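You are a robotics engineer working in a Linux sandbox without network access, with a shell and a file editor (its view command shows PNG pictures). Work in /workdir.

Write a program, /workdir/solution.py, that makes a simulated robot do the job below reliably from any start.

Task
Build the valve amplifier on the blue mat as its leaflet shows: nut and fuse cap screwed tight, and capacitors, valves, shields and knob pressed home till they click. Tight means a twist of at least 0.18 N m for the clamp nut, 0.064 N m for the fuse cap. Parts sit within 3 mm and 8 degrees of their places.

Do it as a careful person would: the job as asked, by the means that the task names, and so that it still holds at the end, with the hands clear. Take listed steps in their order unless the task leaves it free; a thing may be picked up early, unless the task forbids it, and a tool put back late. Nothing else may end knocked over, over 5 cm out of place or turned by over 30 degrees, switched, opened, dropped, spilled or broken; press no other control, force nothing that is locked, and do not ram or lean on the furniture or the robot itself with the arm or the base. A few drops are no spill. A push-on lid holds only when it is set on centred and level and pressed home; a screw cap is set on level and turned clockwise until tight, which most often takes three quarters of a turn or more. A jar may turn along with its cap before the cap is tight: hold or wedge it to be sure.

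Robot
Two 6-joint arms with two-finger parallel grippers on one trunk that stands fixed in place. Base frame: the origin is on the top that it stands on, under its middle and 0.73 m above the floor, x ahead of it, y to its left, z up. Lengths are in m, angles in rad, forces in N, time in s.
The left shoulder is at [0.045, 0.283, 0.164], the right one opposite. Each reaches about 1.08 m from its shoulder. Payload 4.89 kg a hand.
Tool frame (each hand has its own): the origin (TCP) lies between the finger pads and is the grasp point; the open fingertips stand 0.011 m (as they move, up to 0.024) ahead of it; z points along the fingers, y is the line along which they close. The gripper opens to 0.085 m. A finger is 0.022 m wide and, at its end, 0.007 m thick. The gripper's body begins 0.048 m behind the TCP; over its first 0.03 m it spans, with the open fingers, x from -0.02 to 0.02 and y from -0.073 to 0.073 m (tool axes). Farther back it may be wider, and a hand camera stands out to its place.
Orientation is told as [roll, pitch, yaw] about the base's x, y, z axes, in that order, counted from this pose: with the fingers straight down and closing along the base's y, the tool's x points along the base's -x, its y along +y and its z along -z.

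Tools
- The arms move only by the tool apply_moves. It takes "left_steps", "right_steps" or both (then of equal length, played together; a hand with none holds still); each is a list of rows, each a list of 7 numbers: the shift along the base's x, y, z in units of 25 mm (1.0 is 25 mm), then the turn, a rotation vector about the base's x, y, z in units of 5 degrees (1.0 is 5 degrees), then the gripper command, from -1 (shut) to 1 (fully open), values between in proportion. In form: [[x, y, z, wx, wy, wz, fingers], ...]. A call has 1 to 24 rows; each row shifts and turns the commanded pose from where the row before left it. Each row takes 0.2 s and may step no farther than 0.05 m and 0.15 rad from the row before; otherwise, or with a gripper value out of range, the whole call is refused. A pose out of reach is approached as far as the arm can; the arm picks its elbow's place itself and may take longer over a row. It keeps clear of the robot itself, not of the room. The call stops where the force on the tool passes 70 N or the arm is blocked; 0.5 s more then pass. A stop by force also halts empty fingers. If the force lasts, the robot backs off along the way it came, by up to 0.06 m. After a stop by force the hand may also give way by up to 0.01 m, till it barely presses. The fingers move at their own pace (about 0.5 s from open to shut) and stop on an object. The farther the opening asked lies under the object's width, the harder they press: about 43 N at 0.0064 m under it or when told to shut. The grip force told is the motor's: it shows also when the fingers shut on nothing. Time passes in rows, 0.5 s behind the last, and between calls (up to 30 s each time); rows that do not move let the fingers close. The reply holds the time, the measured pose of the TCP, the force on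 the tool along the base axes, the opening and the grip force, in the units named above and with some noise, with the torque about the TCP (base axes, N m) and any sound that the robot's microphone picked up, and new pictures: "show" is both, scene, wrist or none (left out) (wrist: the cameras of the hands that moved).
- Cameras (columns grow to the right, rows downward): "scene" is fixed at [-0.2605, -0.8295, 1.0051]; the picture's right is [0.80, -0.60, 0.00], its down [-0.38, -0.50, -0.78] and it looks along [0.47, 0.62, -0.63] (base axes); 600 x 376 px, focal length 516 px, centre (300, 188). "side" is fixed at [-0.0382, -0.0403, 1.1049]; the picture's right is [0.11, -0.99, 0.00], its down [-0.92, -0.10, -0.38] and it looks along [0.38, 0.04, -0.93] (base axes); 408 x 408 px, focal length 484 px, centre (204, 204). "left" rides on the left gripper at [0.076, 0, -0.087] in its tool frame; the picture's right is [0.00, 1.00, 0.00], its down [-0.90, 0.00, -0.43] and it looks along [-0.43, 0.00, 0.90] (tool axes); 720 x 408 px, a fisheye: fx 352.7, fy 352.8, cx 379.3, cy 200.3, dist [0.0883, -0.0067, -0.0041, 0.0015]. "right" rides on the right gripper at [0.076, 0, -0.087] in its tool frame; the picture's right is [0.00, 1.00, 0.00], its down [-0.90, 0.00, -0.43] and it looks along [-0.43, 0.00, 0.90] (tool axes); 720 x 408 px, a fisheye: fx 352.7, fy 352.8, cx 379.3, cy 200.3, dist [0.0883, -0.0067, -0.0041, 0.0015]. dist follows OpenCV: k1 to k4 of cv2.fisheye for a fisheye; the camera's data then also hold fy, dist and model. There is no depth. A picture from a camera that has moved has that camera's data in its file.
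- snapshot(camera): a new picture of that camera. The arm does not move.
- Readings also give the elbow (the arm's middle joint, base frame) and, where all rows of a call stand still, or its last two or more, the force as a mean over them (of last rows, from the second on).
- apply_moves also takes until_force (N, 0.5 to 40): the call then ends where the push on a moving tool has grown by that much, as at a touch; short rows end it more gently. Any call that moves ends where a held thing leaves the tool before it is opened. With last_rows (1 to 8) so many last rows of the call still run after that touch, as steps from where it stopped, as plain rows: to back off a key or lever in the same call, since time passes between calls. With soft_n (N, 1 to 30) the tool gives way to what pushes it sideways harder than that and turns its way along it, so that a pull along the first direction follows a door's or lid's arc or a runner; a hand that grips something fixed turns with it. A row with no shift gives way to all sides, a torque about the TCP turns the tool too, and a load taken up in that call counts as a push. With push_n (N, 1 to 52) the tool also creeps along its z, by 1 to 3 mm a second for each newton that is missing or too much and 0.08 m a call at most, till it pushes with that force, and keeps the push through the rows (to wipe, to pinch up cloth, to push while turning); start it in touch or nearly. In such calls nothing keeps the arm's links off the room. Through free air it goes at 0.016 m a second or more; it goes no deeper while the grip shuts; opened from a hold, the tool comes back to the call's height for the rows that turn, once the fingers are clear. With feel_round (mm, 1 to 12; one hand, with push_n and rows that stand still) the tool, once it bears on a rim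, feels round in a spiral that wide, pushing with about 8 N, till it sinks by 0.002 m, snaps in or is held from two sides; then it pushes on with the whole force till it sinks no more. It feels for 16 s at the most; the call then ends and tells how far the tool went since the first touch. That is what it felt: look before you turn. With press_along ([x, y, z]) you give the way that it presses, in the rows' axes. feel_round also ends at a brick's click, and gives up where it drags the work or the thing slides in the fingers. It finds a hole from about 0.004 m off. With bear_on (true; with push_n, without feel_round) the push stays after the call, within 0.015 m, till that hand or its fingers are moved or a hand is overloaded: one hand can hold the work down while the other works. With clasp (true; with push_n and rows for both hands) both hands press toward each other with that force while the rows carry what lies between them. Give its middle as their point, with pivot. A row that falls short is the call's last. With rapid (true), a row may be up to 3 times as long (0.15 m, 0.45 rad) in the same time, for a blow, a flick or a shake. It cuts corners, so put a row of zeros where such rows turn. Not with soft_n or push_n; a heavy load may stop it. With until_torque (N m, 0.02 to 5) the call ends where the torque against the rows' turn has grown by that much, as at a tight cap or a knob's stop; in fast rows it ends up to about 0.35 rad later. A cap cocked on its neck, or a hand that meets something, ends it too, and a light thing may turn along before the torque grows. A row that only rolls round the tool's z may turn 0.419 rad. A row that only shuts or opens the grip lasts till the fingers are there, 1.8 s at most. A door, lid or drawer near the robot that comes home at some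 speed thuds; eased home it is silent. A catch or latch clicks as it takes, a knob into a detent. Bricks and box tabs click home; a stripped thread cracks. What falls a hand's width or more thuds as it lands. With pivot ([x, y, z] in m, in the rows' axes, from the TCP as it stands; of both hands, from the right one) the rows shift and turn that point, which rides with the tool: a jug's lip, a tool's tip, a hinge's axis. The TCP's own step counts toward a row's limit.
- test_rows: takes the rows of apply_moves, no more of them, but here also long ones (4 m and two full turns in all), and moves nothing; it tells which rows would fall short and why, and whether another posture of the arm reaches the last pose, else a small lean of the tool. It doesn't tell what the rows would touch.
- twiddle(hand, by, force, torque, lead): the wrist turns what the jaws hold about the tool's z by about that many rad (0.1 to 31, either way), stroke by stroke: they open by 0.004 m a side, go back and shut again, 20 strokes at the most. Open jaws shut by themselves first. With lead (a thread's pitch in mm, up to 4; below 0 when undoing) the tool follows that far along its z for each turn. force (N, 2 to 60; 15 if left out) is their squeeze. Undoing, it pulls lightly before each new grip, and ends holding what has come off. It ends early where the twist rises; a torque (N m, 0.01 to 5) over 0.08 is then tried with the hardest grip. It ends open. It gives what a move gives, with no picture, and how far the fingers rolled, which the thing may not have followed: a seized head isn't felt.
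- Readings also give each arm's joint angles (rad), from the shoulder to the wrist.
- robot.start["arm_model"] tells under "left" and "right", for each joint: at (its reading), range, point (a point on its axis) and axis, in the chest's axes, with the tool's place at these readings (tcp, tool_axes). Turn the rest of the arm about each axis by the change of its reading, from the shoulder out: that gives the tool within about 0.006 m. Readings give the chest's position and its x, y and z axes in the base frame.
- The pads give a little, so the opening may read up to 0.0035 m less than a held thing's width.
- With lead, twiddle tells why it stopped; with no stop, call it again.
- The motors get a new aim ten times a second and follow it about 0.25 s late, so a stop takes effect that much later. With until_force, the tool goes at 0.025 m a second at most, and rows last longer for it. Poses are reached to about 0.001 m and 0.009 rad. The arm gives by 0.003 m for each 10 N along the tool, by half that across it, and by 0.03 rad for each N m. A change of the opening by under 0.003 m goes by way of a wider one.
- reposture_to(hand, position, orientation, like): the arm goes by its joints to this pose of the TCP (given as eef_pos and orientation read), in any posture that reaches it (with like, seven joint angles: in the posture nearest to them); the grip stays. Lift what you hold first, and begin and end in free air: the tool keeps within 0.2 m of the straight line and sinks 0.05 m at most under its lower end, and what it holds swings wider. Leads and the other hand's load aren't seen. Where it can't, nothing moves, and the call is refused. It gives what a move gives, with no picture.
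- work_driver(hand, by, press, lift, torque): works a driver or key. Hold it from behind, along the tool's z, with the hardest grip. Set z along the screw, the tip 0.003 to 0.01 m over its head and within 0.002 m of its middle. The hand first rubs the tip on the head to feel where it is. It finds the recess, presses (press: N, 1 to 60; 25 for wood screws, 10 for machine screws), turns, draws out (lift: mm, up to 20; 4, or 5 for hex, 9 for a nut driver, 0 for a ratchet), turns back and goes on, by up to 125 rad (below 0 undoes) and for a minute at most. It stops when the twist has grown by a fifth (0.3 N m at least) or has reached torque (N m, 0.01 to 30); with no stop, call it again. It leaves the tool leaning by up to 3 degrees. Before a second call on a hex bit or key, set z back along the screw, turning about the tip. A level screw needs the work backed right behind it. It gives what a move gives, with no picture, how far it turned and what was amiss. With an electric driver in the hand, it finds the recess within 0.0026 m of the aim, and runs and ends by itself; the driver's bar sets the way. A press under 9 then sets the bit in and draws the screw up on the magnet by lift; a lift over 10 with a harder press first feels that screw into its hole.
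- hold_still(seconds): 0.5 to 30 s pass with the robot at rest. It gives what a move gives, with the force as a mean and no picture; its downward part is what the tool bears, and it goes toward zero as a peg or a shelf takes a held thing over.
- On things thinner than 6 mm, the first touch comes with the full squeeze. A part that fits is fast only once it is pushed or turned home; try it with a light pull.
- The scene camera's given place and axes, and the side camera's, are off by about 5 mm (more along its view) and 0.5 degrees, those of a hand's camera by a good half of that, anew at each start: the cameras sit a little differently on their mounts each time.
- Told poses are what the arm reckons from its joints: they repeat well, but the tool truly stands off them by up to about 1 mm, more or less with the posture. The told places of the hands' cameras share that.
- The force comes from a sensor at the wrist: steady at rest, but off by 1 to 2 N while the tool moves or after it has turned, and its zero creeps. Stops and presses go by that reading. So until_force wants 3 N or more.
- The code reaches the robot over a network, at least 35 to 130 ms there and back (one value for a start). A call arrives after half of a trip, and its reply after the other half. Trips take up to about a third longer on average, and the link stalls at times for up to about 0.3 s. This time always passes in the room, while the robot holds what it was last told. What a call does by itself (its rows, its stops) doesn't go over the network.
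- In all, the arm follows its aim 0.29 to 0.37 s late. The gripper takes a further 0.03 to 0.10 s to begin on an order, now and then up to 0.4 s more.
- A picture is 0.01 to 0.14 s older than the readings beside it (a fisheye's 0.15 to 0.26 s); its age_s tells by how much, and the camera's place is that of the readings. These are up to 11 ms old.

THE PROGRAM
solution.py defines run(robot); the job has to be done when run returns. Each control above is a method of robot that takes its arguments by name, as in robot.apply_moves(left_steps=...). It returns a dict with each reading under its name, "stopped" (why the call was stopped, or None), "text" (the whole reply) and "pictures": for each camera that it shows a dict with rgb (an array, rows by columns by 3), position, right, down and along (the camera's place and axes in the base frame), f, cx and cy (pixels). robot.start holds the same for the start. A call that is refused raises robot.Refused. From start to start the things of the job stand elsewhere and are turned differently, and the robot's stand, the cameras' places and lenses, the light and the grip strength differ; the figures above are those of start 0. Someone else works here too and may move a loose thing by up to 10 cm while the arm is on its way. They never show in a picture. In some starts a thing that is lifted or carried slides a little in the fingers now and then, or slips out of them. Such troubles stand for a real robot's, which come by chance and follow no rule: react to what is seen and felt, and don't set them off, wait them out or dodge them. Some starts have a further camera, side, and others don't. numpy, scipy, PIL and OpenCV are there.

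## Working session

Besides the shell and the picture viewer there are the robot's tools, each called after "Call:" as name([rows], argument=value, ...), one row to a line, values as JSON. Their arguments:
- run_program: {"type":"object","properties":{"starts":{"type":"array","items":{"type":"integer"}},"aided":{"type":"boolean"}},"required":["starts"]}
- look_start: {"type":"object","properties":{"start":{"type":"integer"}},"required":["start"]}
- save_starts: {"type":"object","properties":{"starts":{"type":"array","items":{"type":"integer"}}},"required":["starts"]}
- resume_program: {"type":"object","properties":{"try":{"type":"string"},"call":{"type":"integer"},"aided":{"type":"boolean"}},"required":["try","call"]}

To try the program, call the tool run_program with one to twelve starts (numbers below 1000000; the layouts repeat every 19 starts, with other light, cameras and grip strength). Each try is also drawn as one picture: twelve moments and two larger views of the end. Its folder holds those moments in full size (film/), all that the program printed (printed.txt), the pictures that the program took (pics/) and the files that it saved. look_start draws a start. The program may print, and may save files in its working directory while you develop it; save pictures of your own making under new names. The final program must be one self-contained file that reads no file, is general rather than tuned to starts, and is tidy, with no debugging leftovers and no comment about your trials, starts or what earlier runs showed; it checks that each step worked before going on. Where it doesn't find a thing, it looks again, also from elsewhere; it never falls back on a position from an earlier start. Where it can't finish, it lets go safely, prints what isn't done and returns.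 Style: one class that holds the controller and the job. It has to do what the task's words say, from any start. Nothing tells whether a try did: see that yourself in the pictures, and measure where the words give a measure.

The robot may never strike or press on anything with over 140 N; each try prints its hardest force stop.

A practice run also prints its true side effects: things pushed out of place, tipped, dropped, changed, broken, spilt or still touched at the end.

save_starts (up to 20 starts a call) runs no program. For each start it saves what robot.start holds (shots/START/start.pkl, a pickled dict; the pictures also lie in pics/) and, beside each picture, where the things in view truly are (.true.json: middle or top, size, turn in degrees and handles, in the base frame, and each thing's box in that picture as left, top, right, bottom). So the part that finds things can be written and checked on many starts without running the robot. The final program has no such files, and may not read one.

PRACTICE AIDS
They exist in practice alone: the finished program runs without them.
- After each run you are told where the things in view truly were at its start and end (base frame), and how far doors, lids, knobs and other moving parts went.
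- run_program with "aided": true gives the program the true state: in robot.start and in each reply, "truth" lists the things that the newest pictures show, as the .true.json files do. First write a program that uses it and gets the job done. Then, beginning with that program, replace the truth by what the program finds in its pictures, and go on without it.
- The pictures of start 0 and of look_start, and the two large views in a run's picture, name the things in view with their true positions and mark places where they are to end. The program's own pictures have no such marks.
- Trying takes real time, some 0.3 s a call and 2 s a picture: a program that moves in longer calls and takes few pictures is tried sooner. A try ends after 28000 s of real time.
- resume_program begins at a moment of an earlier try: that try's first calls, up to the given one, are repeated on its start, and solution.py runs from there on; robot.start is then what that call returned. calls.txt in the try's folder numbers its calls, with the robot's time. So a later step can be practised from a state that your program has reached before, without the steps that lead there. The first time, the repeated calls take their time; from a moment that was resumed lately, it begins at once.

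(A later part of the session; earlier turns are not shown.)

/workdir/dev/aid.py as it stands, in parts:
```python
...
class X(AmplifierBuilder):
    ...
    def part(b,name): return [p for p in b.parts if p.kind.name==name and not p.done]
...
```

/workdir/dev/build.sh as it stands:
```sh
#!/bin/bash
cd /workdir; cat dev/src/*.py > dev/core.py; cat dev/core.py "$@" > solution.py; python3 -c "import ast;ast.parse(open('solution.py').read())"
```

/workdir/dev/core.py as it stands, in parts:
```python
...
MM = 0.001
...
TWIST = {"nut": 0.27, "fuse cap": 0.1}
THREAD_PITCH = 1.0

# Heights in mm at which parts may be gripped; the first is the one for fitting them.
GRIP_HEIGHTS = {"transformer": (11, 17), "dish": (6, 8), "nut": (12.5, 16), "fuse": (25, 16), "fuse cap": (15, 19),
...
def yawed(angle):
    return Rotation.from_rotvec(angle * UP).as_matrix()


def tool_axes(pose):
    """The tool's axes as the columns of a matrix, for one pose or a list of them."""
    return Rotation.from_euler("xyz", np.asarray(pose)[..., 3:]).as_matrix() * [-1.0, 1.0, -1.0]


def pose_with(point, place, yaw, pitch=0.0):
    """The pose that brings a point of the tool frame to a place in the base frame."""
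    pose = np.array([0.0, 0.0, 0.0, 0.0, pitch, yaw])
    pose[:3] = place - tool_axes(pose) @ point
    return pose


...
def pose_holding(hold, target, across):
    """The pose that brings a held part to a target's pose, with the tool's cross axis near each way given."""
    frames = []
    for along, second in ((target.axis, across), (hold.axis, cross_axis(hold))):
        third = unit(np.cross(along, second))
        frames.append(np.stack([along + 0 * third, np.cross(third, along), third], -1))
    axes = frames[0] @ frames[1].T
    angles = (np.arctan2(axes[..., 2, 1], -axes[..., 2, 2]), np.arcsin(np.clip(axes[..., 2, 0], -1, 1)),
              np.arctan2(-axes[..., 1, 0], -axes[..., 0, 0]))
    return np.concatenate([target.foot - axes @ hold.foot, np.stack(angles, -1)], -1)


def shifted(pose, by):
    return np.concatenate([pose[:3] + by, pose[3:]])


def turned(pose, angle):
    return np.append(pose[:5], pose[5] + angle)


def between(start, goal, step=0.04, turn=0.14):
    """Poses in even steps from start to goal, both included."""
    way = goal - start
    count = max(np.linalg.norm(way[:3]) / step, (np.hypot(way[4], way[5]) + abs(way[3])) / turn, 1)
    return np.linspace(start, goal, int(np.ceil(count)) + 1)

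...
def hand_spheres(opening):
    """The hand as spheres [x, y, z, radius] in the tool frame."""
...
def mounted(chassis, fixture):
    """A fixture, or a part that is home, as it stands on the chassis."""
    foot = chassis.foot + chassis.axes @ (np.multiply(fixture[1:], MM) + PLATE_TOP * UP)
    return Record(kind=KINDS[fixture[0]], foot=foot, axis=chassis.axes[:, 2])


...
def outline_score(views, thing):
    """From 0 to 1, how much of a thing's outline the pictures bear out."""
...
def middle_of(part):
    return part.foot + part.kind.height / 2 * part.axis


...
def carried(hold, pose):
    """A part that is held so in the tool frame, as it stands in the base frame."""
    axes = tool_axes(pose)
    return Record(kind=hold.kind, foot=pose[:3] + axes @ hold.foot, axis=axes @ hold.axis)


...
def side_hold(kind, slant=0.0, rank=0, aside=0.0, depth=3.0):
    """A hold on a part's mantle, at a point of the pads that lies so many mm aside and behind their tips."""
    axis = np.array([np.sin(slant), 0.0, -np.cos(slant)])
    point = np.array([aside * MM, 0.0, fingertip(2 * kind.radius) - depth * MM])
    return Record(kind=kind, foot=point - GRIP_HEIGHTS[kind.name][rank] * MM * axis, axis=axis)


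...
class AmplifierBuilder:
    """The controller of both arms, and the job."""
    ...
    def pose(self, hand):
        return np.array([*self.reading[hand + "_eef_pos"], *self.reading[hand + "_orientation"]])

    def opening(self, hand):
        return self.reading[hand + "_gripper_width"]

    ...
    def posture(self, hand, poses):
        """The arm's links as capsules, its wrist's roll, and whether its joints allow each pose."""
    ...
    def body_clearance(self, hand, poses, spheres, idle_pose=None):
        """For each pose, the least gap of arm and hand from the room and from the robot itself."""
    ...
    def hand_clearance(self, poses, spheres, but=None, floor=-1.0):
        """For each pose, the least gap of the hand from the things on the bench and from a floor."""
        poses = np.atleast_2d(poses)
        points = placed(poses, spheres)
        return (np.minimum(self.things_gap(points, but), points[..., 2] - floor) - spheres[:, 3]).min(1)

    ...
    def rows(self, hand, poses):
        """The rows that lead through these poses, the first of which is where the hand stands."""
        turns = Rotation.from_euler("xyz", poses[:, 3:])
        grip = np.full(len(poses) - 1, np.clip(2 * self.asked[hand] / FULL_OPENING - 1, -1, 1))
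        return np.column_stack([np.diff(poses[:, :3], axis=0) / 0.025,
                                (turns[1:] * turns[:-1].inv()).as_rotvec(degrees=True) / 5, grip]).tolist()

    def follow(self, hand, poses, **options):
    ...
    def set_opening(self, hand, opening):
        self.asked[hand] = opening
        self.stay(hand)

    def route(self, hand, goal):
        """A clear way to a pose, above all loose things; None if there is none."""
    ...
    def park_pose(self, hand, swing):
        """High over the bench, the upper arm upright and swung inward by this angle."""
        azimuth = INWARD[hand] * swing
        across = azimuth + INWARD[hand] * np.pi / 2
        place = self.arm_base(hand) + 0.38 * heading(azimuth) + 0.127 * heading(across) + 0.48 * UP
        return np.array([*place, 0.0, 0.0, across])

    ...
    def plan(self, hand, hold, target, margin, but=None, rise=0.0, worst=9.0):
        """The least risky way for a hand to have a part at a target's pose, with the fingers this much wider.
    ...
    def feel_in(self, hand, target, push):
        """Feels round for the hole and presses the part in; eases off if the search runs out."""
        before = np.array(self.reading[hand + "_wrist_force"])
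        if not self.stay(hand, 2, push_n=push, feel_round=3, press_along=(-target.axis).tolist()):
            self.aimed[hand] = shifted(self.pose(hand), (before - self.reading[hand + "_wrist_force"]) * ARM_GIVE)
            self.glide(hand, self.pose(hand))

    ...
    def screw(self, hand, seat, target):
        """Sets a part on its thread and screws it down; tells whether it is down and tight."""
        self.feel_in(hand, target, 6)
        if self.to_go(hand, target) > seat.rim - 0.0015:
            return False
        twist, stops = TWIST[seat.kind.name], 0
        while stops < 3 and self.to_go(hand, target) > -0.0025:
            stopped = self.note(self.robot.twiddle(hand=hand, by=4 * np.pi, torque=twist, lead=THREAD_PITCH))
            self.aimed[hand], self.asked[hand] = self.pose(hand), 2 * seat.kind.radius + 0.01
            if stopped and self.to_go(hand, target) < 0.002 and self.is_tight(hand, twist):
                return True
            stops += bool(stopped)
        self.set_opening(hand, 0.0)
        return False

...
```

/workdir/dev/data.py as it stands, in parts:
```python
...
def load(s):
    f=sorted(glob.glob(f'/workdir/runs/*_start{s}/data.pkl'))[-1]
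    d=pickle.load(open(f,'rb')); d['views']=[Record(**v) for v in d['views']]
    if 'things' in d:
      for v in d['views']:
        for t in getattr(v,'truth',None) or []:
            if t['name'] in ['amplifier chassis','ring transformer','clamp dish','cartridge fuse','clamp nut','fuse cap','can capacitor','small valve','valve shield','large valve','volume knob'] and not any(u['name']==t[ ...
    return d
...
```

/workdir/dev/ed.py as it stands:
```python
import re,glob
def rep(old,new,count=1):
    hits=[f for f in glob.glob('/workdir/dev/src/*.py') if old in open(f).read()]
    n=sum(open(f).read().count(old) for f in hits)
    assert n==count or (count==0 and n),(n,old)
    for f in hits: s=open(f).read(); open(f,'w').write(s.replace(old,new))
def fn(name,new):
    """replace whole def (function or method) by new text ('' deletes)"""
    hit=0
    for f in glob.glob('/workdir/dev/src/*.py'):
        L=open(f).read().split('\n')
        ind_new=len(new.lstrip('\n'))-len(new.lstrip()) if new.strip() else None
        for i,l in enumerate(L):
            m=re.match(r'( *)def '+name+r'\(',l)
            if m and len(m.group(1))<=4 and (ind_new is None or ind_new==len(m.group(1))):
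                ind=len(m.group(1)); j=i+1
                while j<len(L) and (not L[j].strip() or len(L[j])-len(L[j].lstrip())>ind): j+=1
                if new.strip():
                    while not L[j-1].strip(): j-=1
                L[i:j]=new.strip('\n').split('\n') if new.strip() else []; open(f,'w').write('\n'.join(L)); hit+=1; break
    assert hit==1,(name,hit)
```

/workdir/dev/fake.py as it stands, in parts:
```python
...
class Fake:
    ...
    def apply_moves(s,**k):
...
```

```bash
cd /workdir/dev; df -h /workdir | tail -1; ls ../runs/008_start14/pics | head -5; python3 - <<'E'
from ed import *
rep('''    angles = (np.arctan2(axes[..., 2, 1], -axes[..., 2, 2]), np.arcsin(np.clip(axes[..., 2, 0], -1, 1)),
              np.arctan2(-axes[..., 1, 0], -axes[..., 0, 0]))
    return np.concatenate([target.foot - axes @ hold.foot, np.stack(angles, -1)], -1)''','''    return pose_of(target.foot - axes @ hold.foot, axes)''')
rep('''def pose_with(''','''def pose_of(place, axes):
    angles = (np.arctan2(axes[..., 2, 1], -axes[..., 2, 2]), np.arcsin(np.clip(axes[..., 2, 0], -1, 1)),
              np.arctan2(-axes[..., 1, 0], -axes[..., 0, 0]))
    return np.concatenate([place, np.stack(angles, -1)], -1)


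def pose_with(''')
fn('turned','''
def turned(pose, angle):
    return np.append(pose[:5], pose[5] + angle)


def rolled(pose, angles):
    """A pose turned by each of these angles about the tool's own axis, anticlockwise as seen from behind."""
    return np.array([pose_of(pose[:3], tool_axes(pose) @ yawed(-angle)) for angle in angles])
''')
fn('screw','''
    def free_roll(self, hand, pose):
        """How far the open hand can roll from a pose, anticlockwise and clockwise."""
        spheres, roll, limits = hand_spheres(self.asked[hand]), self.posture(hand, pose[None]).roll[0], []
        for way in (1, -1):
            angles = way * np.arange(0, max(STROKE_ROLL - way * roll, 0.01), 0.1)
            poses = rolled(pose, angles)
            clear = (self.body_clearance(hand, poses, spheres) > 0.006) & (self.hand_clearance(poses, spheres) > 0.001)
            limits.append(angles[np.cumprod(clear[1:]).sum()])
        return limits

    def screw(self, hand, seat, target):
        """Sets a part on its thread and screws it down, stroke by stroke; tells whether it is down and tight."""
        self.feel_in(hand, target, 6)
        to_go, foot = self.to_go(hand, target), carried(self.held[hand], self.pose(hand)).foot
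        if to_go > seat.rim - 0.0015:
            return False
        self.set_opening(hand, 2 * seat.kind.radius + 0.01)
        self.held[hand] = side_hold(seat.kind)
        square = pose_holding(self.held[hand], Record(foot=foot, axis=target.axis), tool_axes(self.pose(hand))[:, 1])
        back, forth = self.free_roll(hand, square)
        down, stops = 0.0, 0
        while stops < 3 and down < to_go + 0.003 and back - forth > 0.3:
            self.wind_back(hand, shifted(square, -min(down, to_go) * target.axis), back)
            stopped = self.note(self.robot.twiddle(hand=hand, by=back - forth, torque=TWIST[seat.kind.name],
                                                   lead=THREAD_PITCH))
            self.aimed[hand] = self.pose(hand)
            down += self.reading["fingers rolled"] / (2 * np.pi) * THREAD_PITCH * MM
            stops = stops + 1 if stopped else 0
            if stops > 1 and down > to_go - 0.002:
                return True
        self.set_opening(hand, 0.0)
        return False

    def wind_back(self, hand, pose, angle):
        """Rolls the open hand to where it stands this far anticlockwise of a pose."""
        now = np.diff(self.posture(hand, np.array([pose, self.aimed[hand]])).roll)[0]
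        poses = rolled(pose, np.linspace(now, angle, int(abs(angle - now) / 0.14) + 2))
        self.follow(hand, np.vstack([self.aimed[hand], poses]))
''')
fn('is_tight','')
rep("THREAD_PITCH = 1.0\n","THREAD_PITCH = 1.0\nSTROKE_ROLL = 1.6\n")
E
cat > log.py <<'E'


import pickle, time, traceback
np.set_printoptions(precision=1, suppress=True, linewidth=200)
TRUE={'ring transformer':'transformer','clamp dish':'dish','clamp nut':'nut','cartridge fuse':'fuse','fuse cap':'fuse cap','can capacitor':'capacitor','small valve':'small valve','valve shield':'shield','large valve':'large valve','volume knob':'knob'}
LOG=open('log.txt','w'); VIEWS=[]; STATES={}
def lean_of(a): return np.degrees(np.arccos(np.clip(abs(a[2]),0,1)))
def hs(h): return '(x%.1f z%.1f a%.1f)'%(1e3*h.foot[0],1e3*h.foot[2],np.degrees(np.arctan2(h.axis[0],-h.axis[2]))) if h else 'None'
class Spy:
    def __init__(s,r): s.r=r; s.start=r.start; s.Refused=r.Refused; s.n=0; s.truth=[]
    def __getattr__(s,name):
        def f(**k):
            r=getattr(s.r,name)(**k); s.n+=1; s.last=(name,{a:b for a,b in k.items() if 'steps' not in a and a not in('press_along','hand')}); s.hand=k.get('hand') or ('left' if 'left_steps' in k else 'right')
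            if name=='snapshot': s.truth=r.get('truth') or []
            return r
        return f
class L(AmplifierBuilder):
    def p(b,*a): print('%d %.0f'%(b.robot.n,b.reading['clock']),*a,file=LOG,flush=True)
    def true(b,part):
        T=[t for t in b.robot.truth if TRUE.get(t['name'])==part.kind.name]
        if not T: return 'notruth'
        t=min(T,key=lambda t:np.linalg.norm(middle_of(part)-t['centre'])); return 'err %s tilt %.0f/%s'%((middle_of(part)-t['centre'])*1e3,lean_of(part.axis),t['tilt'])
    def note(b,r):
        st=super().note(r); h=b.robot.hand; name,k=b.robot.last
        if st or r.get('heard') or 'push_n' in k or name=='twiddle':
            s=(st or '').replace('the force on the tool changed by as much as was asked','FORCE').replace('it sank and bears again, or is held from two sides','SANK').replace('the twist at the wrist rose to the torque asked for','TORQUE').split('; the commanded')[0].split('hand): ')[-1]
            ex=' togo %.1f off %s'%(1e3*b.to_go(h,b.tg),1e3*(carried(b.held[h],b.pose(h)).foot-b.tg.foot)[:2]) if b.held[h] and getattr(b,'tg',None) else ' at %s'%(1e3*b.pose(h)[:3])
            if name=='twiddle': ex+=' roll %.2f rolled %s/%s T%.2f'%(r[h+'_joint angles'][6],r.get('fingers rolled'),r.get('strokes'),r[h+'_wrist_torque'][2])
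            b.p('   ',' '.join('%s=%.3g'%i for i in k.items()),'->',s,ex,'F',np.array(r[h+'_wrist_force']),'w%.1f'%(1e3*b.opening(h)),('HEARD %s'%r['heard']) if r.get('heard') else '')
        return st
    def state(b): return pickle.dumps({k:v for k,v in vars(b).items() if k not in('robot','reading','clutter')})
    def snap(b,h):
        v=super().snap(h); v.n=len(VIEWS)
        VIEWS.append(dict({k:x for k,x in vars(v).items() if k.startswith('told') or k in('hand','pose','opening','idle_pose')},truth=b.robot.truth,call=b.robot.n,
            tag='/'.join(f.name for f in traceback.extract_stack() if f.name in('survey','pick_up','install','set_down','verify','find_bench','look_at','recover','inspect')),held=b.held[h] and (b.held[h].kind.name,b.held[h].foot,b.held[h].axis),
            mount=b.mount[h].copy(),white=b.white[h].copy(),parts=[(p.kind.name,p.foot,p.axis) for p in b.parts],chassis=b.chassis and (b.chassis.foot,b.chassis.axes,b.chassis.fixtures)))
        return v
    def travel(b,h,g):
        r=super().travel(h,g)
        if not r: b.p('NOTRAVEL',h,np.round(b.aimed[h],2).tolist(),np.round(g,2).tolist())
        return r
    def survey(b,*a,**k):
        t=time.process_time(); r=super().survey(*a,**k); b.p('SURVEY',r,'cpu %.0f'%(time.process_time()-t),'; '.join('%s %s %.0f s%.2f'%(p.kind.name,np.rint(p.foot[:2]*1e3).astype(int),lean_of(p.axis),getattr(p,'score',0)) for p in b.parts)); return r
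    def locate(b,views,part):
        t=time.process_time(); n=len(b.parts); r=super().locate(views,part)
        b.p('  locate v',[v.n for v in views],'GONE' if r is None else 'moved %s s%.2f %s'%((r.foot-part.foot)*1e3,r.score,b.true(r)),'cpu %.0f'%(time.process_time()-t),'NEW %s'%[(p.kind.name,p.foot*1e3) for p in b.parts[n:]] if len(b.parts)>n else ''); return r
    def check_chassis(b,v):
        o=b.chassis; r=super().check_chassis(v); T=[t for t in b.robot.truth if 'chassis' in t['name']]
        b.p('  chassis v',v.n,r,'moved',(b.chassis.foot-o.foot)[:2]*1e3,'s%.2f'%outline_score([v],b.chassis),'err',T and (b.chassis.foot-T[0]['centre'])[:2]*1e3); return r
    def check_hold(b,v):
        o=b.held[v.hand]; r=super().check_hold(v); n=b.held[v.hand]
        b.p('  hold v',v.n,hs(o),'SLID '+hs(n) if n is not o else '',n and b.true(carried(n,v.pose)),*(['%.2f %.2f'%tuple(r[0]),hs(r[2])] if isinstance(r,tuple) else [r])); return r
    def pick_up(b,part,plan):
        b.tg=None; b.p('PICK',part.kind.name,part.foot*1e3,plan.hand,'direct' if plan.direct else 'DETOUR',hs(plan.hold),'risk %.1f'%plan.risk)
        r=super().pick_up(part,plan); b.p('  picked' if r else '  PICKFAIL','w%.1f g%.0f'%(1e3*b.opening(plan.hand),b.reading[plan.hand+'_grip_force'])); return r
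    def set_down(b,h):
        b.tg=None; r=super().set_down(h); b.p('  setdown',r.foot*1e3 if r else 'FAIL',r and r.axis); return r
    def install(b,h,seat):
        b.tg=mounted(b.chassis,seat.fixture); r=super().install(h,seat); b.tg=None; b.p('  INSTALLED' if seat.done else '  MISFIT',seat.fixture); return r
    def work_on(b,*a):
        STATES[b.robot.n]=(b.state(),b.clutter); return super().work_on(*a)
    def clear_chassis(b):
        STATES[b.robot.n]=(b.state(),b.clutter); return super().clear_chassis()
def run(robot):
    b=L(Spy(robot))
    try: b.run()
    except Exception: b.p('CRASH',traceback.format_exc()); print(traceback.format_exc()[-600:])
    pickle.dump(dict(views=VIEWS,states=STATES,end=(b.state(),b.clutter),start={k:v for k,v in robot.start.items() if k!='pictures'}),open('log.pkl','wb'))
    print('cpu %.0f'%time.process_time())
E
./build.sh dev/log.py
```

```text
/dev/vda        252G  2.5G   79G   4% /
000_left.json
000_left.png
000_right.json
000_right.png
000_scene.json
```

Call:
run_program(starts=[39,50,46], aided=true)

```text
start 39: the program ran to its end; ended at 198 s after 85 calls; force stops 0; side effects: va coil is still touched; picture: runs/016_start39/film.png
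truly, at the start (base frame, m): amplifier chassis middle [0.291, 0.095, 0.046], turned -90.0 degrees; ring transformer middle [0.228, 0.443, 0.014], turned -49.0 degrees; clamp dish middle [0.289, 0.3, 0.007], turned -73.0 degrees; cartridge fuse middle [0.431, -0.015, 0.022], turned -90.0 degrees; clamp nut middle [0.437, 0.29, 0.012], turned 50.0 degrees; fuse cap middle [0.161, 0.083, 0.013], turned 56.0 degrees; can capacitor middle [0.269, -0.165, 0.023], turned -52.0 degrees; can capacitor middle [0.113, 0.031, 0.021], turned -155.0 degrees; small valve middle [0.347, 0.346, 0.028], turned 160.0 degrees; small valve middle [0.292, -0.08, 0.028], turned 119.0 degrees; valve shield middle [0.357, -0.101, 0.024], turned 30.0 degrees; valve shield middle [0.486, 0.079, 0.024], turned -152.0 degrees; large valve middle [0.393, 0.107, 0.039], turned -135.0 degrees; large valve middle [0.158, 0.3, 0.037], turned 99.0 degrees; volume knob middle [0.484, -0.068, 0.011], turned -2.0 degrees; amplifier leaflet middle [0.636, 0.057, 0.133], turned -91.0 degrees
truly, at the end (base frame, m): amplifier chassis middle [0.291, 0.095, 0.046], turned -90.0 degrees; ring transformer middle [0.439, -0.287, 0.627], turned 63.0 degrees; clamp dish middle [0.289, 0.3, 0.007], turned -73.0 degrees; cartridge fuse middle [0.431, -0.015, 0.022], turned -90.0 degrees; clamp nut middle [0.437, 0.29, 0.012], turned 50.0 degrees; fuse cap middle [0.161, 0.083, 0.013], turned 56.0 degrees; can capacitor middle [0.269, -0.165, 0.023], turned -52.0 degrees; can capacitor middle [0.113, 0.031, 0.021], turned -155.0 degrees; small valve middle [0.347, 0.346, 0.028], turned 160.0 degrees; small valve middle [0.292, -0.08, 0.028], turned 119.0 degrees; valve shield middle [0.357, -0.101, 0.024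], turned 30.0 degrees; valve shield middle [0.486, 0.079, 0.024], turned -152.0 degrees; large valve middle [0.393, 0.107, 0.039], turned -135.0 degrees; large valve middle [0.158, 0.3, 0.037], turned 99.0 degrees; volume knob middle [0.484, -0.068, 0.011], turned -2.0 degrees
Not fitted: transformer, dish, nut, fuse, fuse cap, capacitor, capacitor, small valve, small valve, shield, shield, large valve, large valve, knob
cpu 47

start 50: the program ran to its end; ended at 470 s after 204 calls; force stops 0; side effects: none; picture: runs/016_start50/film.png
truly, at the start (base frame, m): amplifier chassis middle [0.291, -0.055, 0.046], turned -90.0 degrees; ring transformer middle [0.279, 0.156, 0.016], turned 180.0 degrees; clamp dish middle [0.088, -0.046, 0.005], turned 95.0 degrees; cartridge fuse middle [0.431, -0.165, 0.022], turned -90.0 degrees; clamp nut middle [0.415, 0.136, 0.012], turned -44.0 degrees; fuse cap middle [0.48, -0.108, 0.015], turned 35.0 degrees; can capacitor middle [0.149, 0.032, 0.021], turned 167.0 degrees; can capacitor middle [0.323, -0.269, 0.023], turned -1.0 degrees; small valve middle [0.477, 0.133, 0.028], turned -35.0 degrees; small valve middle [0.396, 0.005, 0.028], turned 1.0 degrees; valve shield middle [0.099, -0.126, 0.022], turned -108.0 degrees; valve shield middle [0.371, -0.238, 0.024], turned -15.0 degrees; large valve middle [0.49, 0.082, 0.039], turned -153.0 degrees; large valve middle [0.348, 0.135, 0.039], turned 103.0 degrees; volume knob middle [0.476, 0.013, 0.011], turned -146.0 degrees; key switch middle [0.471, -0.39, 0.011], turned -90.0 degrees
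truly, at the end (base frame, m): amplifier chassis middle [0.291, -0.055, 0.046], turned -90.0 degrees; ring transformer middle [0.25, 0.167, 0.03], turned 90.0 degrees; clamp dish middle [0.088, -0.046, 0.005], turned 95.0 degrees; cartridge fuse middle [0.431, -0.165, 0.022], turned -90.0 degrees; clamp nut middle [0.415, 0.136, 0.012], turned -44.0 degrees; fuse cap middle [0.48, -0.108, 0.015], turned 35.0 degrees; can capacitor middle [0.149, 0.032, 0.021], turned 167.0 degrees; can capacitor middle [0.323, -0.269, 0.023], turned -1.0 degrees; small valve middle [0.477, 0.133, 0.028], turned -35.0 degrees; small valve middle [0.396, 0.005, 0.028], turned 1.0 degrees; valve shield middle [0.099, -0.126, 0.022], turned -108.0 degrees; valve shield middle [0.371, -0.238, 0.024], turned -15.0 degrees; large valve middle [0.49, 0.082, 0.039], turned -153.0 degrees; large valve middle [0.348, 0.135, 0.039], turned 103.0 degrees; volume knob middle [0.476, 0.013, 0.011], turned -146.0 degrees
Not fitted: transformer, dish, nut, fuse, fuse cap, capacitor, capacitor, small valve, small valve, shield, shield, large valve, large valve, knob
cpu 112

start 46: the program ran to its end; ended at 184 s after 88 calls; force stops 0; side effects: va coil is still touched; picture: runs/016_start46/film.png
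truly, at the start (base frame, m): amplifier chassis middle [0.267, 0.098, 0.046], turned -85.0 degrees; ring transformer middle [0.127, 0.058, 0.015], turned -8.0 degrees; clamp dish middle [0.115, 0.257, 0.005], turned -10.0 degrees; cartridge fuse middle [0.381, -0.015, 0.022], turned -90.0 degrees; clamp nut middle [0.326, 0.32, 0.012], turned -175.0 degrees; fuse cap middle [0.439, 0.134, 0.015], turned -130.0 degrees; can capacitor middle [0.421, -0.131, 0.023], turned -45.0 degrees; can capacitor middle [0.063, -0.121, 0.021], turned -3.0 degrees; small valve middle [0.428, 0.193, 0.028], turned 172.0 degrees; small valve middle [0.263, -0.094, 0.028], turned 132.0 degrees; valve shield middle [0.141, -0.065, 0.023], turned 56.0 degrees; valve shield middle [0.299, -0.19, 0.024], turned -156.0 degrees; large valve middle [0.425, -0.032, 0.039], turned -114.0 degrees; large valve middle [0.21, -0.111, 0.039], turned -88.0 degrees; volume knob middle [0.118, -0.133, 0.009], turned 33.0 degrees; key switch middle [0.421, -0.24, 0.011], turned -90.0 degrees
truly, at the end (base frame, m): amplifier chassis middle [0.267, 0.098, 0.046], turned -85.0 degrees; ring transformer middle [0.44, -0.285, 0.628], turned -12.0 degrees; clamp dish middle [0.115, 0.257, 0.005], turned -10.0 degrees; cartridge fuse middle [0.381, -0.015, 0.022], turned -90.0 degrees; clamp nut middle [0.326, 0.32, 0.012], turned -175.0 degrees; fuse cap middle [0.439, 0.134, 0.015], turned -130.0 degrees; can capacitor middle [0.421, -0.131, 0.023], turned -45.0 degrees; can capacitor middle [0.063, -0.121, 0.021], turned -3.0 degrees; small valve middle [0.428, 0.193, 0.028], turned 172.0 degrees; small valve middle [0.263, -0.094, 0.028], turned 132.0 degrees; valve shield middle [0.141, -0.065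, 0.023], turned 56.0 degrees; valve shield middle [0.299, -0.19, 0.024], turned -156.0 degrees; large valve middle [0.425, -0.032, 0.039], turned -114.0 degrees; large valve middle [0.21, -0.111, 0.039], turned -88.0 degrees; volume knob middle [0.118, -0.133, 0.009], turned 33.0 degrees
Not fitted: transformer, dish, nut, fuse, fuse cap, capacitor, capacitor, small valve, small valve, shield, shield, large valve, large valve, knob
cpu 46
```

```bash
cd /workdir; cut -c1-250 runs/016_start39/log.txt | head -30; cut -c1-200 runs/016_start50/log.txt | head -30;  cut -c1-200 runs/016_start46/log.txt | head -16; ls runs/016_start39/pics | head -12
```

```text
61 102 SURVEY True cpu 36 fuse [431 -16] 0 s0.42; shield [ 357 -102] 1 s0.83; fuse cap [161  83] 0 s0.82; capacitor [112  31] 0 s0.80; knob [484 -68] 0 s0.80; capacitor [ 269 -166] 0 s0.77; nut [438 290] 0 s0.74; shield [487  79] 0 s0.73; large valve
61 102 PICK transformer [228.5 442.9   0.2] right direct (x0.0 z27.4 a0.0) risk 0.4
70 155   locate v [19, 20] moved [-0.1 -0.5 27.7] s0.58 err [ 0.4 -0.6 -0. ] tilt 0/0 cpu 2 
71 158   PICKFAIL w69.9 g0
71 158 PICK transformer [228.4 442.4  28. ] right DETOUR (x8.4 z9.3 a-130.0) risk 0.5
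79 180   locate v [21, 22] moved [ 0.6 -0.2 -0.1] s0.63 err [ 0.9 -0.8 -0.1] tilt 0/0 cpu 1 
84 192   picked w55.1 g38
84 192 NOTRAVEL right [0.29, 0.42, 0.13, -0.0, 0.87, -0.43] [0.33, 0.33, 0.14, -0.0, -0.69, -0.79]
84 192   setdown FAIL None
61 100 SURVEY True cpu 37 fuse [ 431 -165] 0 s0.42; shield [  98 -126] 0 s0.88; fuse cap [ 480 -109] 0 s0.88; knob [476  13] 0 s0.85; shield [ 371 -238] 0 s0.84; capacitor [ 323 -269] 0 s0.80; capacit
61 100 PICK transformer [279.4 156.3   2.3] right direct (x0.0 z27.4 a0.0) risk 0.4
69 147   locate v [19, 20] moved [-0.4 -0.3 27.8] s0.49 err [-0.   0.   0.1] tilt 0/0 cpu 1 
70 150   PICKFAIL w69.9 g0
70 150 PICK transformer [279.  156.   30.1] right DETOUR (x8.4 z9.3 a-130.0) risk 0.4
77 164   locate v [21, 22] moved [-0.1  0.6 -0.3] s0.41 err [-0.2  0.7 -0.2] tilt 0/0 cpu 2 
82 175   picked w55.1 g27
87 186   hold v 23 (x6.4 z9.1 a-130.0)  err [ 0.3 -0.1  1.2] tilt 90/90 0.63 0.64 (x7.8 z8.6 a-128.9)
89 193     until_force=3 -> FORCE  at [235.  168.   41.8] F [-0.5  0.1 -2.8] w55.1 
92 197   setdown [236. 170.  30.] [1. 0. 0.]
92 197 PICK transformer [236. 170.  30.] right DETOUR (x-13.0 z27.3 a50.0) risk 0.5
93 200 NOTRAVEL left [0.44, 0.29, 0.64, 0.0, 0.0, -1.57] [0.44, 0.29, 0.64, 0.0, 0.0, -1.57]
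95 205 NOTRAVEL left [0.44, 0.29, 0.64, 0.0, 0.0, -1.57] [0.44, 0.29, 0.64, 0.0, 0.0, -1.57]
95 205   PICKFAIL w69.9 g0
96 208 NOTRAVEL left [0.37, 0.33, 0.22, 0.0, 0.0, -2.2] [0.37, 0.33, 0.22, 0.0, 0.0, -2.2]
97 209 NOTRAVEL left [0.38, 0.32, 0.22, 0.0, 0.0, -2.4] [0.38, 0.32, 0.22, 0.0, 0.0, -2.4]
98 211 NOTRAVEL left [0.36, 0.34, 0.22, 0.0, 0.0, -2.0] [0.36, 0.34, 0.22, 0.0, 0.0, -2.0]
99 212 NOTRAVEL left [0.35, 0.3, 0.23, 0.0, 0.2, -2.2] [0.35, 0.3, 0.23, 0.0, 0.2, -2.2]
100 214 NOTRAVEL left [0.35, 0.12, 0.22, 0.0, 0.0, -2.2] [0.35, 0.12, 0.22, 0.0, 0.0, -2.2]
101 216 NOTRAVEL left [0.36, 0.11, 0.22, 0.0, 0.0, -2.4] [0.36, 0.11, 0.22, 0.0, 0.0, -2.4]
102 217 NOTRAVEL left [0.34, 0.13, 0.22, 0.0, 0.0, -2.0] [0.34, 0.13, 0.22, 0.0, 0.0, -2.0]
103 218 NOTRAVEL left [0.33, 0.09, 0.23, 0.0, 0.2, -2.2] [0.33, 0.09, 0.23, 0.0, 0.2, -2.2]
104 220 NOTRAVEL left [0.35, -0.1, 0.22, 0.0, 0.0, -2.2] [0.35, -0.1, 0.22, 0.0, 0.0, -2.2]
105 221 NOTRAVEL left [0.36, -0.11, 0.22, 0.0, 0.0, -2.4] [0.36, -0.11, 0.22, 0.0, 0.0, -2.4]
106 222 NOTRAVEL left [0.34, -0.09, 0.22, 0.0, 0.0, -2.0] [0.34, -0.09, 0.22, 0.0, 0.0, -2.0]
107 224 NOTRAVEL left [0.33, -0.13, 0.23, 0.0, 0.2, -2.2] [0.33, -0.13, 0.23, 0.0, 0.2, -2.2]
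108 227 NOTRAVEL left [0.36, 0.08, 0.22, 0.0, 0.0, -0.6] [0.36, 0.08, 0.22, 0.0, 0.0, -0.6]
109 228 NOTRAVEL left [0.37, 0.1, 0.22, 0.0, 0.0, -0.8] [0.37, 0.1, 0.22, 0.0, 0.0, -0.8]
110 230 NOTRAVEL left [0.36, 0.07, 0.22, 0.0, 0.0, -0.4] [0.36, 0.07, 0.22, 0.0, 0.0, -0.4]
111 231 NOTRAVEL left [0.4, 0.06, 0.23, 0.0, 0.2, -0.6] [0.4, 0.06, 0.23, 0.0, 0.2, -0.6]
61 97 SURVEY True cpu 37 fuse [381 -15] 0 s0.42; fuse cap [439 134] 0 s0.86; capacitor [  64 -122] 0 s0.82; shield [142 -66] 5 s0.80; shield [ 299 -190] 0 s0.78; capacitor [ 421 -131] 0 s0.77; knob [ 
61 97 PICK transformer [125.8  58.3   0.5] left direct (x0.0 z27.4 a0.0) risk 0.4
68 139   locate v [19, 20] moved [ 0.2  0.1 27.7] s0.50 err [-1.   0.4 -0.8] tilt 0/2 cpu 2 
69 142   PICKFAIL w70.3 g0
69 142 PICK transformer [126.   58.4  28.2] right DETOUR (x1.4 z9.3 a-130.0) risk 0.8
77 161   locate v [21, 22] moved [ 0.6 -0.5  0.1] s0.63 err [-0.3 -0.1 -0.7] tilt 0/2 cpu 2 
82 172   picked w54.9 g25
83 174 NOTRAVEL left [0.44, 0.29, 0.64, 0.0, 0.0, -1.57] [0.44, 0.29, 0.64, 0.0, 0.0, -1.57]
86 182 NOTRAVEL left [0.44, 0.29, 0.64, 0.0, 0.0, -1.57] [0.44, 0.29, 0.64, 0.0, 0.0, -1.57]
86 182   setdown FAIL None
87 183 NOTRAVEL left [0.44, 0.29, 0.64, 0.0, 0.0, -1.57] [0.44, 0.29, 0.64, 0.0, 0.0, -1.57]
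88 184 NOTRAVEL left [0.44, 0.29, 0.64, 0.0, 0.0, -1.57] [0.44, 0.29, 0.64, 0.0, 0.0, -1.57]
000_left.json
000_left.png
000_right.json
000_right.png
000_scene.json
000_scene.png
000_side.json
000_side.png
006_right.json
006_right.png
010_left.json
010_left.png
```

```bash
cd /workdir; sed -n 80,100p runs/016_start50/calls.txt | tr '\n' ';'; python3 -c "
import pickle,numpy as np
np.set_printoptions(precision=3,suppress=True,linewidth=150)
for s in (50,46):
  d=pickle.load(open(f'runs/016_start{s}/log.pkl','rb'))
  for i,v in enumerate(d['views'][:27]): print(i,v['call'],v['hand'],v['pose'],v['tag']) if s==50 or i>15 else 0
"
```

```text
80 172.2 s apply_moves;81 174.2 s apply_moves;82 175.3 s apply_moves;83 177.7 s apply_moves;84 182.2 s apply_moves;85 185.0 s apply_moves;86 186.3 s hold_still;87 186.4 s snapshot;88 190.6 s apply_moves;89 193.2 s apply_moves;90 194.3 s apply_moves;91 196.2 s apply_moves;92 197.3 s apply_moves;93 199.5 s apply_moves;94 204.2 s apply_moves;95 205.2 s apply_moves;96 208.2 s apply_moves;97 209.3 s apply_moves;98 210.7 s apply_moves;99 212.0 s apply_moves;100 214.5 s apply_moves;0 5 right [ 0.439 -0.294  0.643 -0.002  0.002  1.567] find_bench
1 8 left [ 0.441  0.292  0.644 -0.002  0.004 -1.567] find_bench
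2 11 left [ 0.328  0.342  0.22   0.002 -0.004 -1.602] find_bench/survey/survey/look_at
3 14 left [ 0.309  0.087  0.23   0.002  0.199 -1.595] find_bench/survey/survey/look_at
4 17 left [ 0.311 -0.088  0.221 -0.002  0.    -1.603] find_bench/survey/survey/look_at
5 20 left [ 0.348  0.043  0.221  0.003  0.002 -0.002] find_bench/survey/survey/look_at
6 23 left [0.345 0.239 0.23  0.    0.197 1.103] find_bench/survey/survey/look_at
7 27 right [ 0.35  -0.209  0.22  -0.004  0.     0.002] find_bench/survey/survey/look_at
8 30 right [ 0.314 -0.42   0.22  -0.004 -0.004  1.599] find_bench/survey/survey/look_at
9 33 right [ 0.292 -0.19   0.22  -0.003  0.002  1.599] find_bench/survey/survey/look_at
10 36 right [ 0.289  0.07   0.22  -0.003  0.002  1.599] find_bench/survey/survey/look_at
11 39 right [ 0.181  0.028  0.22   0.    -0.004  2.695] find_bench/survey/survey/look_at
12 42 right [ 0.188 -0.194  0.22  -0.002 -0.002 -2.885] find_bench/survey/survey/look_at
13 45 right [ 0.305 -0.057  0.15   0.     0.003 -3.082] find_bench/survey/survey/look_at
14 48 right [ 0.291 -0.072  0.149  0.    -0.002  1.602] find_bench/survey/survey/look_at
15 51 right [ 0.276 -0.058  0.149 -0.002 -0.003  0.002] find_bench/survey/survey/look_at
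16 55 left [ 0.289 -0.069  0.15   0.    -0.005  1.604] find_bench/survey/survey/look_at
17 58 left [ 0.275 -0.055  0.15  -0.002  0.     0.004] find_bench/survey/survey/look_at
18 61 left [ 0.289 -0.041  0.149  0.    -0.004 -1.597] find_bench/survey/survey/look_at
19 65 right [ 0.287  0.161  0.109  0.     0.    -2.485] pick_up/pick_up/look_at
20 69 right [ 0.279  0.155  0.086  0.002 -0.003  2.194] pick_up/pick_up
21 73 right [ 0.288  0.156  0.11   0.    -0.001 -2.981] pick_up/pick_up/look_at
22 77 right [0.27  0.218 0.074 0.003 0.873 1.709] pick_up/pick_up
23 87 right [ 0.192  0.168  0.095  0.005 -0.698 -0.001] set_down/set_down
24 120 right [ 0.363 -0.166  0.22  -0.007  0.    -0.599] survey/survey/look_at
25 123 right [ 0.274 -0.404  0.219 -0.002 -0.002  1.   ] survey/survey/look_at
26 126 right [ 0.254 -0.175  0.219 -0.002 -0.002  1.   ] survey/survey/look_at
16 55 left [0.267 0.083 0.15  0.    0.    1.602] find_bench/survey/survey/look_at
17 58 left [ 0.254  0.097  0.15  -0.004  0.002  0.002] find_bench/survey/survey/look_at
18 61 left [ 0.267  0.111  0.149 -0.002 -0.002 -1.599] find_bench/survey/survey/look_at
19 64 left [ 0.136  0.054  0.108 -0.001  0.002  2.909] pick_up/pick_up/look_at
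20 68 left [ 0.126  0.057  0.084  0.003  0.002 -1.777] pick_up/pick_up
21 73 right [ 0.135  0.059  0.109 -0.003  0.    -2.978] pick_up/pick_up/look_at
22 77 right [ 0.117  0.117  0.077 -0.005  0.871  1.707] pick_up/pick_up
```

View /workdir/runs/016_start46/film.png

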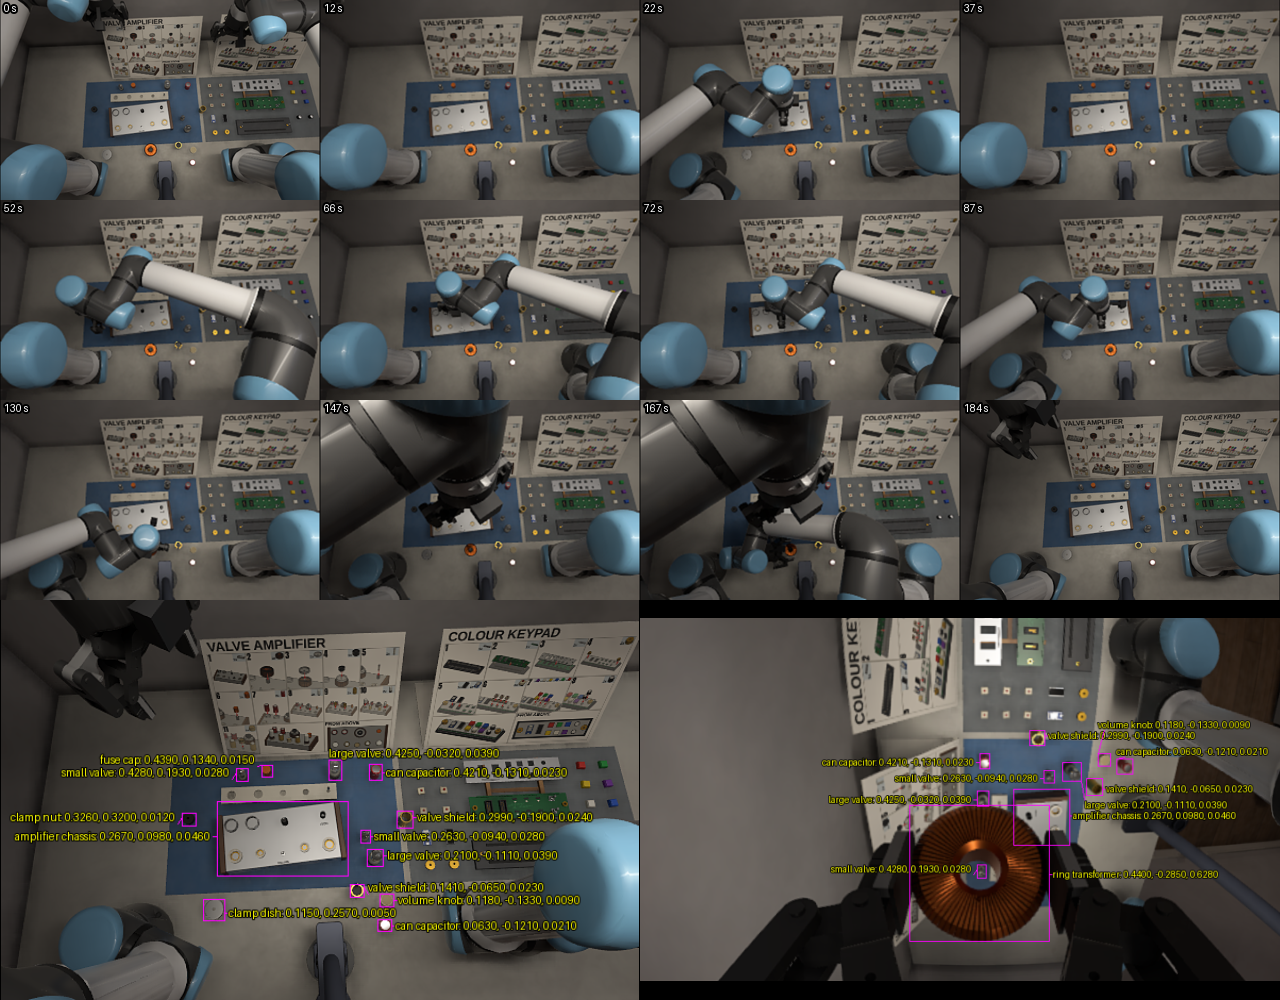

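```bash
cd /workdir/dev; cat > e5.py <<'E'

def run(robot):
    np.set_printoptions(precision=3,suppress=True,linewidth=150)
    b=AmplifierBuilder(robot); b.asked['right']=0
    print(b.pose('left'),b.reading['left_joint angles'],b.park_pose('left',.5),b.park_pose('left',1.))
    P=b.route('left',b.park_pose('left',0.)); print(P)
    print(b.follow('left',P)); print(b.pose('left'),b.reading['left_joint angles']); print(b.reading['text'][:300])
    b.note(robot.hold_still(seconds=1)); print(b.pose('left'),b.reading['left_joint angles'])
E
./build.sh dev/e5.py
```

```text
(no output)
```

Call:
resume_program(try="016_start46", call=82)

```text
start 46: the program ran to its end; ended at 175 s after 2 calls; force stops 0; side effects: va coil is still touched; picture: runs/017_start46/film.png
truly, at the start (base frame, m): amplifier chassis middle [0.267, 0.098, 0.046], turned -85.0 degrees; ring transformer middle [0.127, 0.058, 0.015], turned -8.0 degrees; clamp dish middle [0.115, 0.257, 0.005], turned -10.0 degrees; cartridge fuse middle [0.381, -0.015, 0.022], turned -90.0 degrees; clamp nut middle [0.326, 0.32, 0.012], turned -175.0 degrees; fuse cap middle [0.439, 0.134, 0.015], turned -130.0 degrees; can capacitor middle [0.421, -0.131, 0.023], turned -45.0 degrees; can capacitor middle [0.063, -0.121, 0.021], turned -3.0 degrees; small valve middle [0.428, 0.193, 0.028], turned 172.0 degrees; small valve middle [0.263, -0.094, 0.028], turned 132.0 degrees; valve shield middle [0.141, -0.065, 0.023], turned 56.0 degrees; valve shield middle [0.299, -0.19, 0.024], turned -156.0 degrees; large valve middle [0.425, -0.032, 0.039], turned -114.0 degrees; large valve middle [0.21, -0.111, 0.039], turned -88.0 degrees; volume knob middle [0.118, -0.133, 0.009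], turned 33.0 degrees; key switch middle [0.421, -0.24, 0.011], turned -90.0 degrees
truly, at the end (base frame, m): amplifier chassis middle [0.267, 0.098, 0.046], turned -85.0 degrees; ring transformer middle [0.119, 0.109, 0.115], turned -8.0 degrees; clamp dish middle [0.115, 0.257, 0.005], turned -10.0 degrees; cartridge fuse middle [0.381, -0.015, 0.022], turned -90.0 degrees; clamp nut middle [0.326, 0.32, 0.012], turned -175.0 degrees; fuse cap middle [0.439, 0.134, 0.015], turned -130.0 degrees; can capacitor middle [0.421, -0.131, 0.023], turned -45.0 degrees; can capacitor middle [0.063, -0.121, 0.021], turned -3.0 degrees; small valve middle [0.428, 0.193, 0.028], turned 172.0 degrees; small valve middle [0.263, -0.094, 0.028], turned 132.0 degrees; valve shield middle [0.141, -0.065, 0.023], turned 56.0 degrees; valve shield middle [0.299, -0.19, 0.024], turned -156.0 degrees; large valve middle [0.425, -0.032, 0.039], turned -114.0 degrees; large valve middle [0.21, -0.111, 0.039], turned -88.0 degrees; volume knob middle [0.118, -0.133, 0.009], turned 33.0 degrees; brass nut middle [0.191, -0.24, 0.009], turned -90.0 degrees
[ 0.159  0.029  0.643  0.     0.002 -2.571] [0.986, 0.059, 0.0, 0.651, 0.709, 1.573, -1.585] [ 0.333  0.126  0.644  0.     0.    -2.071] [ 0.159  0.032  0.644  0.     0.    -2.571]
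[[ 0.159  0.029  0.643  0.     0.002 -2.571]
 [ 0.187  0.055  0.644  0.     0.002 -2.471]
 [ 0.215  0.082  0.644  0.     0.002 -2.371]
 [ 0.243  0.108  0.644  0.     0.001 -2.271]
 [ 0.272  0.135  0.644  0.     0.001 -2.171]
 [ 0.3    0.161  0.644  0.     0.001 -2.071]
 [ 0.328  0.187  0.644  0.     0.001 -1.971]
 [ 0.356  0.214  0.644  0.     0.001 -1.871]
 [ 0.384  0.24   0.644  0.     0.    -1.771]
 [ 0.412  0.267  0.644  0.     0.    -1.671]
 [ 0.44   0.293  0.644  0.     0.    -1.571]]
None
[ 0.295  0.157  0.644 -0.001 -0.002 -2.087] [0.45, -0.065, 0.0, 0.77, 0.703, 1.569, -1.635]
clock: 173.8
left_eef_pos: [0.2952, 0.157, 0.6444]
left_orientation: [-0.001, -0.002, -2.087]
left_wrist_force: [0.9, -0.7, 0.1]
left_wrist_torque: [0.05, 0.1, 0.04]
left_gripper_width: 0.0851
left_grip_force: 0.1
left_joint angles: [0.45, -0.065, 0.0, 0.77, 0.703, 1.569, -1.635]
left_elbow: [0.0322
[ 0.295  0.157  0.644  0.002  0.    -2.087] [0.45, -0.068, 0.0, 0.773, 0.709, 1.571, -1.635]
```

```bash
cd /workdir/dev; cat > e5.py <<'E'

def run(robot):
    np.set_printoptions(precision=3,suppress=True,linewidth=150)
    b=AmplifierBuilder(robot); b.asked['right']=0
    P=b.route('left',b.park_pose('left',0.))
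    r=robot.apply_moves(left_steps=b.rows('left',P)); print({k:v for k,v in r.items() if k not in('text','pictures') and (k not in robot.start or 'right' in k or 'elbow' in k)}); b.note(r)
    print(b.body_clearance('left',P,hand_spheres(.085)))
E
./build.sh dev/e5.py
```

```text
(no output)
```

Call:
resume_program(try="016_start46", call=82)

```text
start 46: the program ran to its end; ended at 174 s after 1 calls; force stops 0; side effects: va coil is still touched; picture: runs/018_start46/film.png
truly, at the start (base frame, m): amplifier chassis middle [0.267, 0.098, 0.046], turned -85.0 degrees; ring transformer middle [0.127, 0.058, 0.015], turned -8.0 degrees; clamp dish middle [0.115, 0.257, 0.005], turned -10.0 degrees; cartridge fuse middle [0.381, -0.015, 0.022], turned -90.0 degrees; clamp nut middle [0.326, 0.32, 0.012], turned -175.0 degrees; fuse cap middle [0.439, 0.134, 0.015], turned -130.0 degrees; can capacitor middle [0.421, -0.131, 0.023], turned -45.0 degrees; can capacitor middle [0.063, -0.121, 0.021], turned -3.0 degrees; small valve middle [0.428, 0.193, 0.028], turned 172.0 degrees; small valve middle [0.263, -0.094, 0.028], turned 132.0 degrees; valve shield middle [0.141, -0.065, 0.023], turned 56.0 degrees; valve shield middle [0.299, -0.19, 0.024], turned -156.0 degrees; large valve middle [0.425, -0.032, 0.039], turned -114.0 degrees; large valve middle [0.21, -0.111, 0.039], turned -88.0 degrees; volume knob middle [0.118, -0.133, 0.009], turned 33.0 degrees; key switch middle [0.421, -0.24, 0.011], turned -90.0 degrees
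truly, at the end (base frame, m): amplifier chassis middle [0.267, 0.098, 0.046], turned -85.0 degrees; ring transformer middle [0.119, 0.109, 0.115], turned -8.0 degrees; clamp dish middle [0.115, 0.257, 0.005], turned -10.0 degrees; cartridge fuse middle [0.381, -0.015, 0.022], turned -90.0 degrees; clamp nut middle [0.326, 0.32, 0.012], turned -175.0 degrees; fuse cap middle [0.439, 0.134, 0.015], turned -130.0 degrees; can capacitor middle [0.421, -0.131, 0.023], turned -45.0 degrees; can capacitor middle [0.063, -0.121, 0.021], turned -3.0 degrees; small valve middle [0.428, 0.193, 0.028], turned 172.0 degrees; small valve middle [0.263, -0.094, 0.028], turned 132.0 degrees; valve shield middle [0.141, -0.065, 0.023], turned 56.0 degrees; valve shield middle [0.299, -0.19, 0.024], turned -156.0 degrees; large valve middle [0.425, -0.032, 0.039], turned -114.0 degrees; large valve middle [0.21, -0.111, 0.039], turned -88.0 degrees; volume knob middle [0.118, -0.133, 0.009], turned 33.0 degrees; brass nut middle [0.191, -0.24, 0.009], turned -90.0 degrees
{'left_elbow': [0.0322, 0.4259, 0.5881], 'left hand out of reach, approached as far as the arm can': 'row 5 (row 5: the arm would meet the other arm; short by 0.006 m and 0.017 rad)', 'right_eef_pos': [0.1178, 0.1154, 0.134], 'right_orientation': [-0.009, 0.871, 1.705], 'right_wrist_force': [-0.3, -0.2, -3.6], 'right_wrist_torque': [0.02, -0.05, 0.03], 'right_gripper_width': 0.0549, 'right_grip_force': 24.4, 'right_joint angles': [1.34, 0.686, 0.0, 1.22, 1.07, 1.855, -0.243], 'right_elbow': [0.1149, -0.156, 0.4929], "left joints allow a turn about the tool's z of": [1.396, -4.538]}
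[ 0.026  0.026  0.026  0.024  0.009 -0.006 -0.02  -0.033 -0.045 -0.061 -0.077]
```

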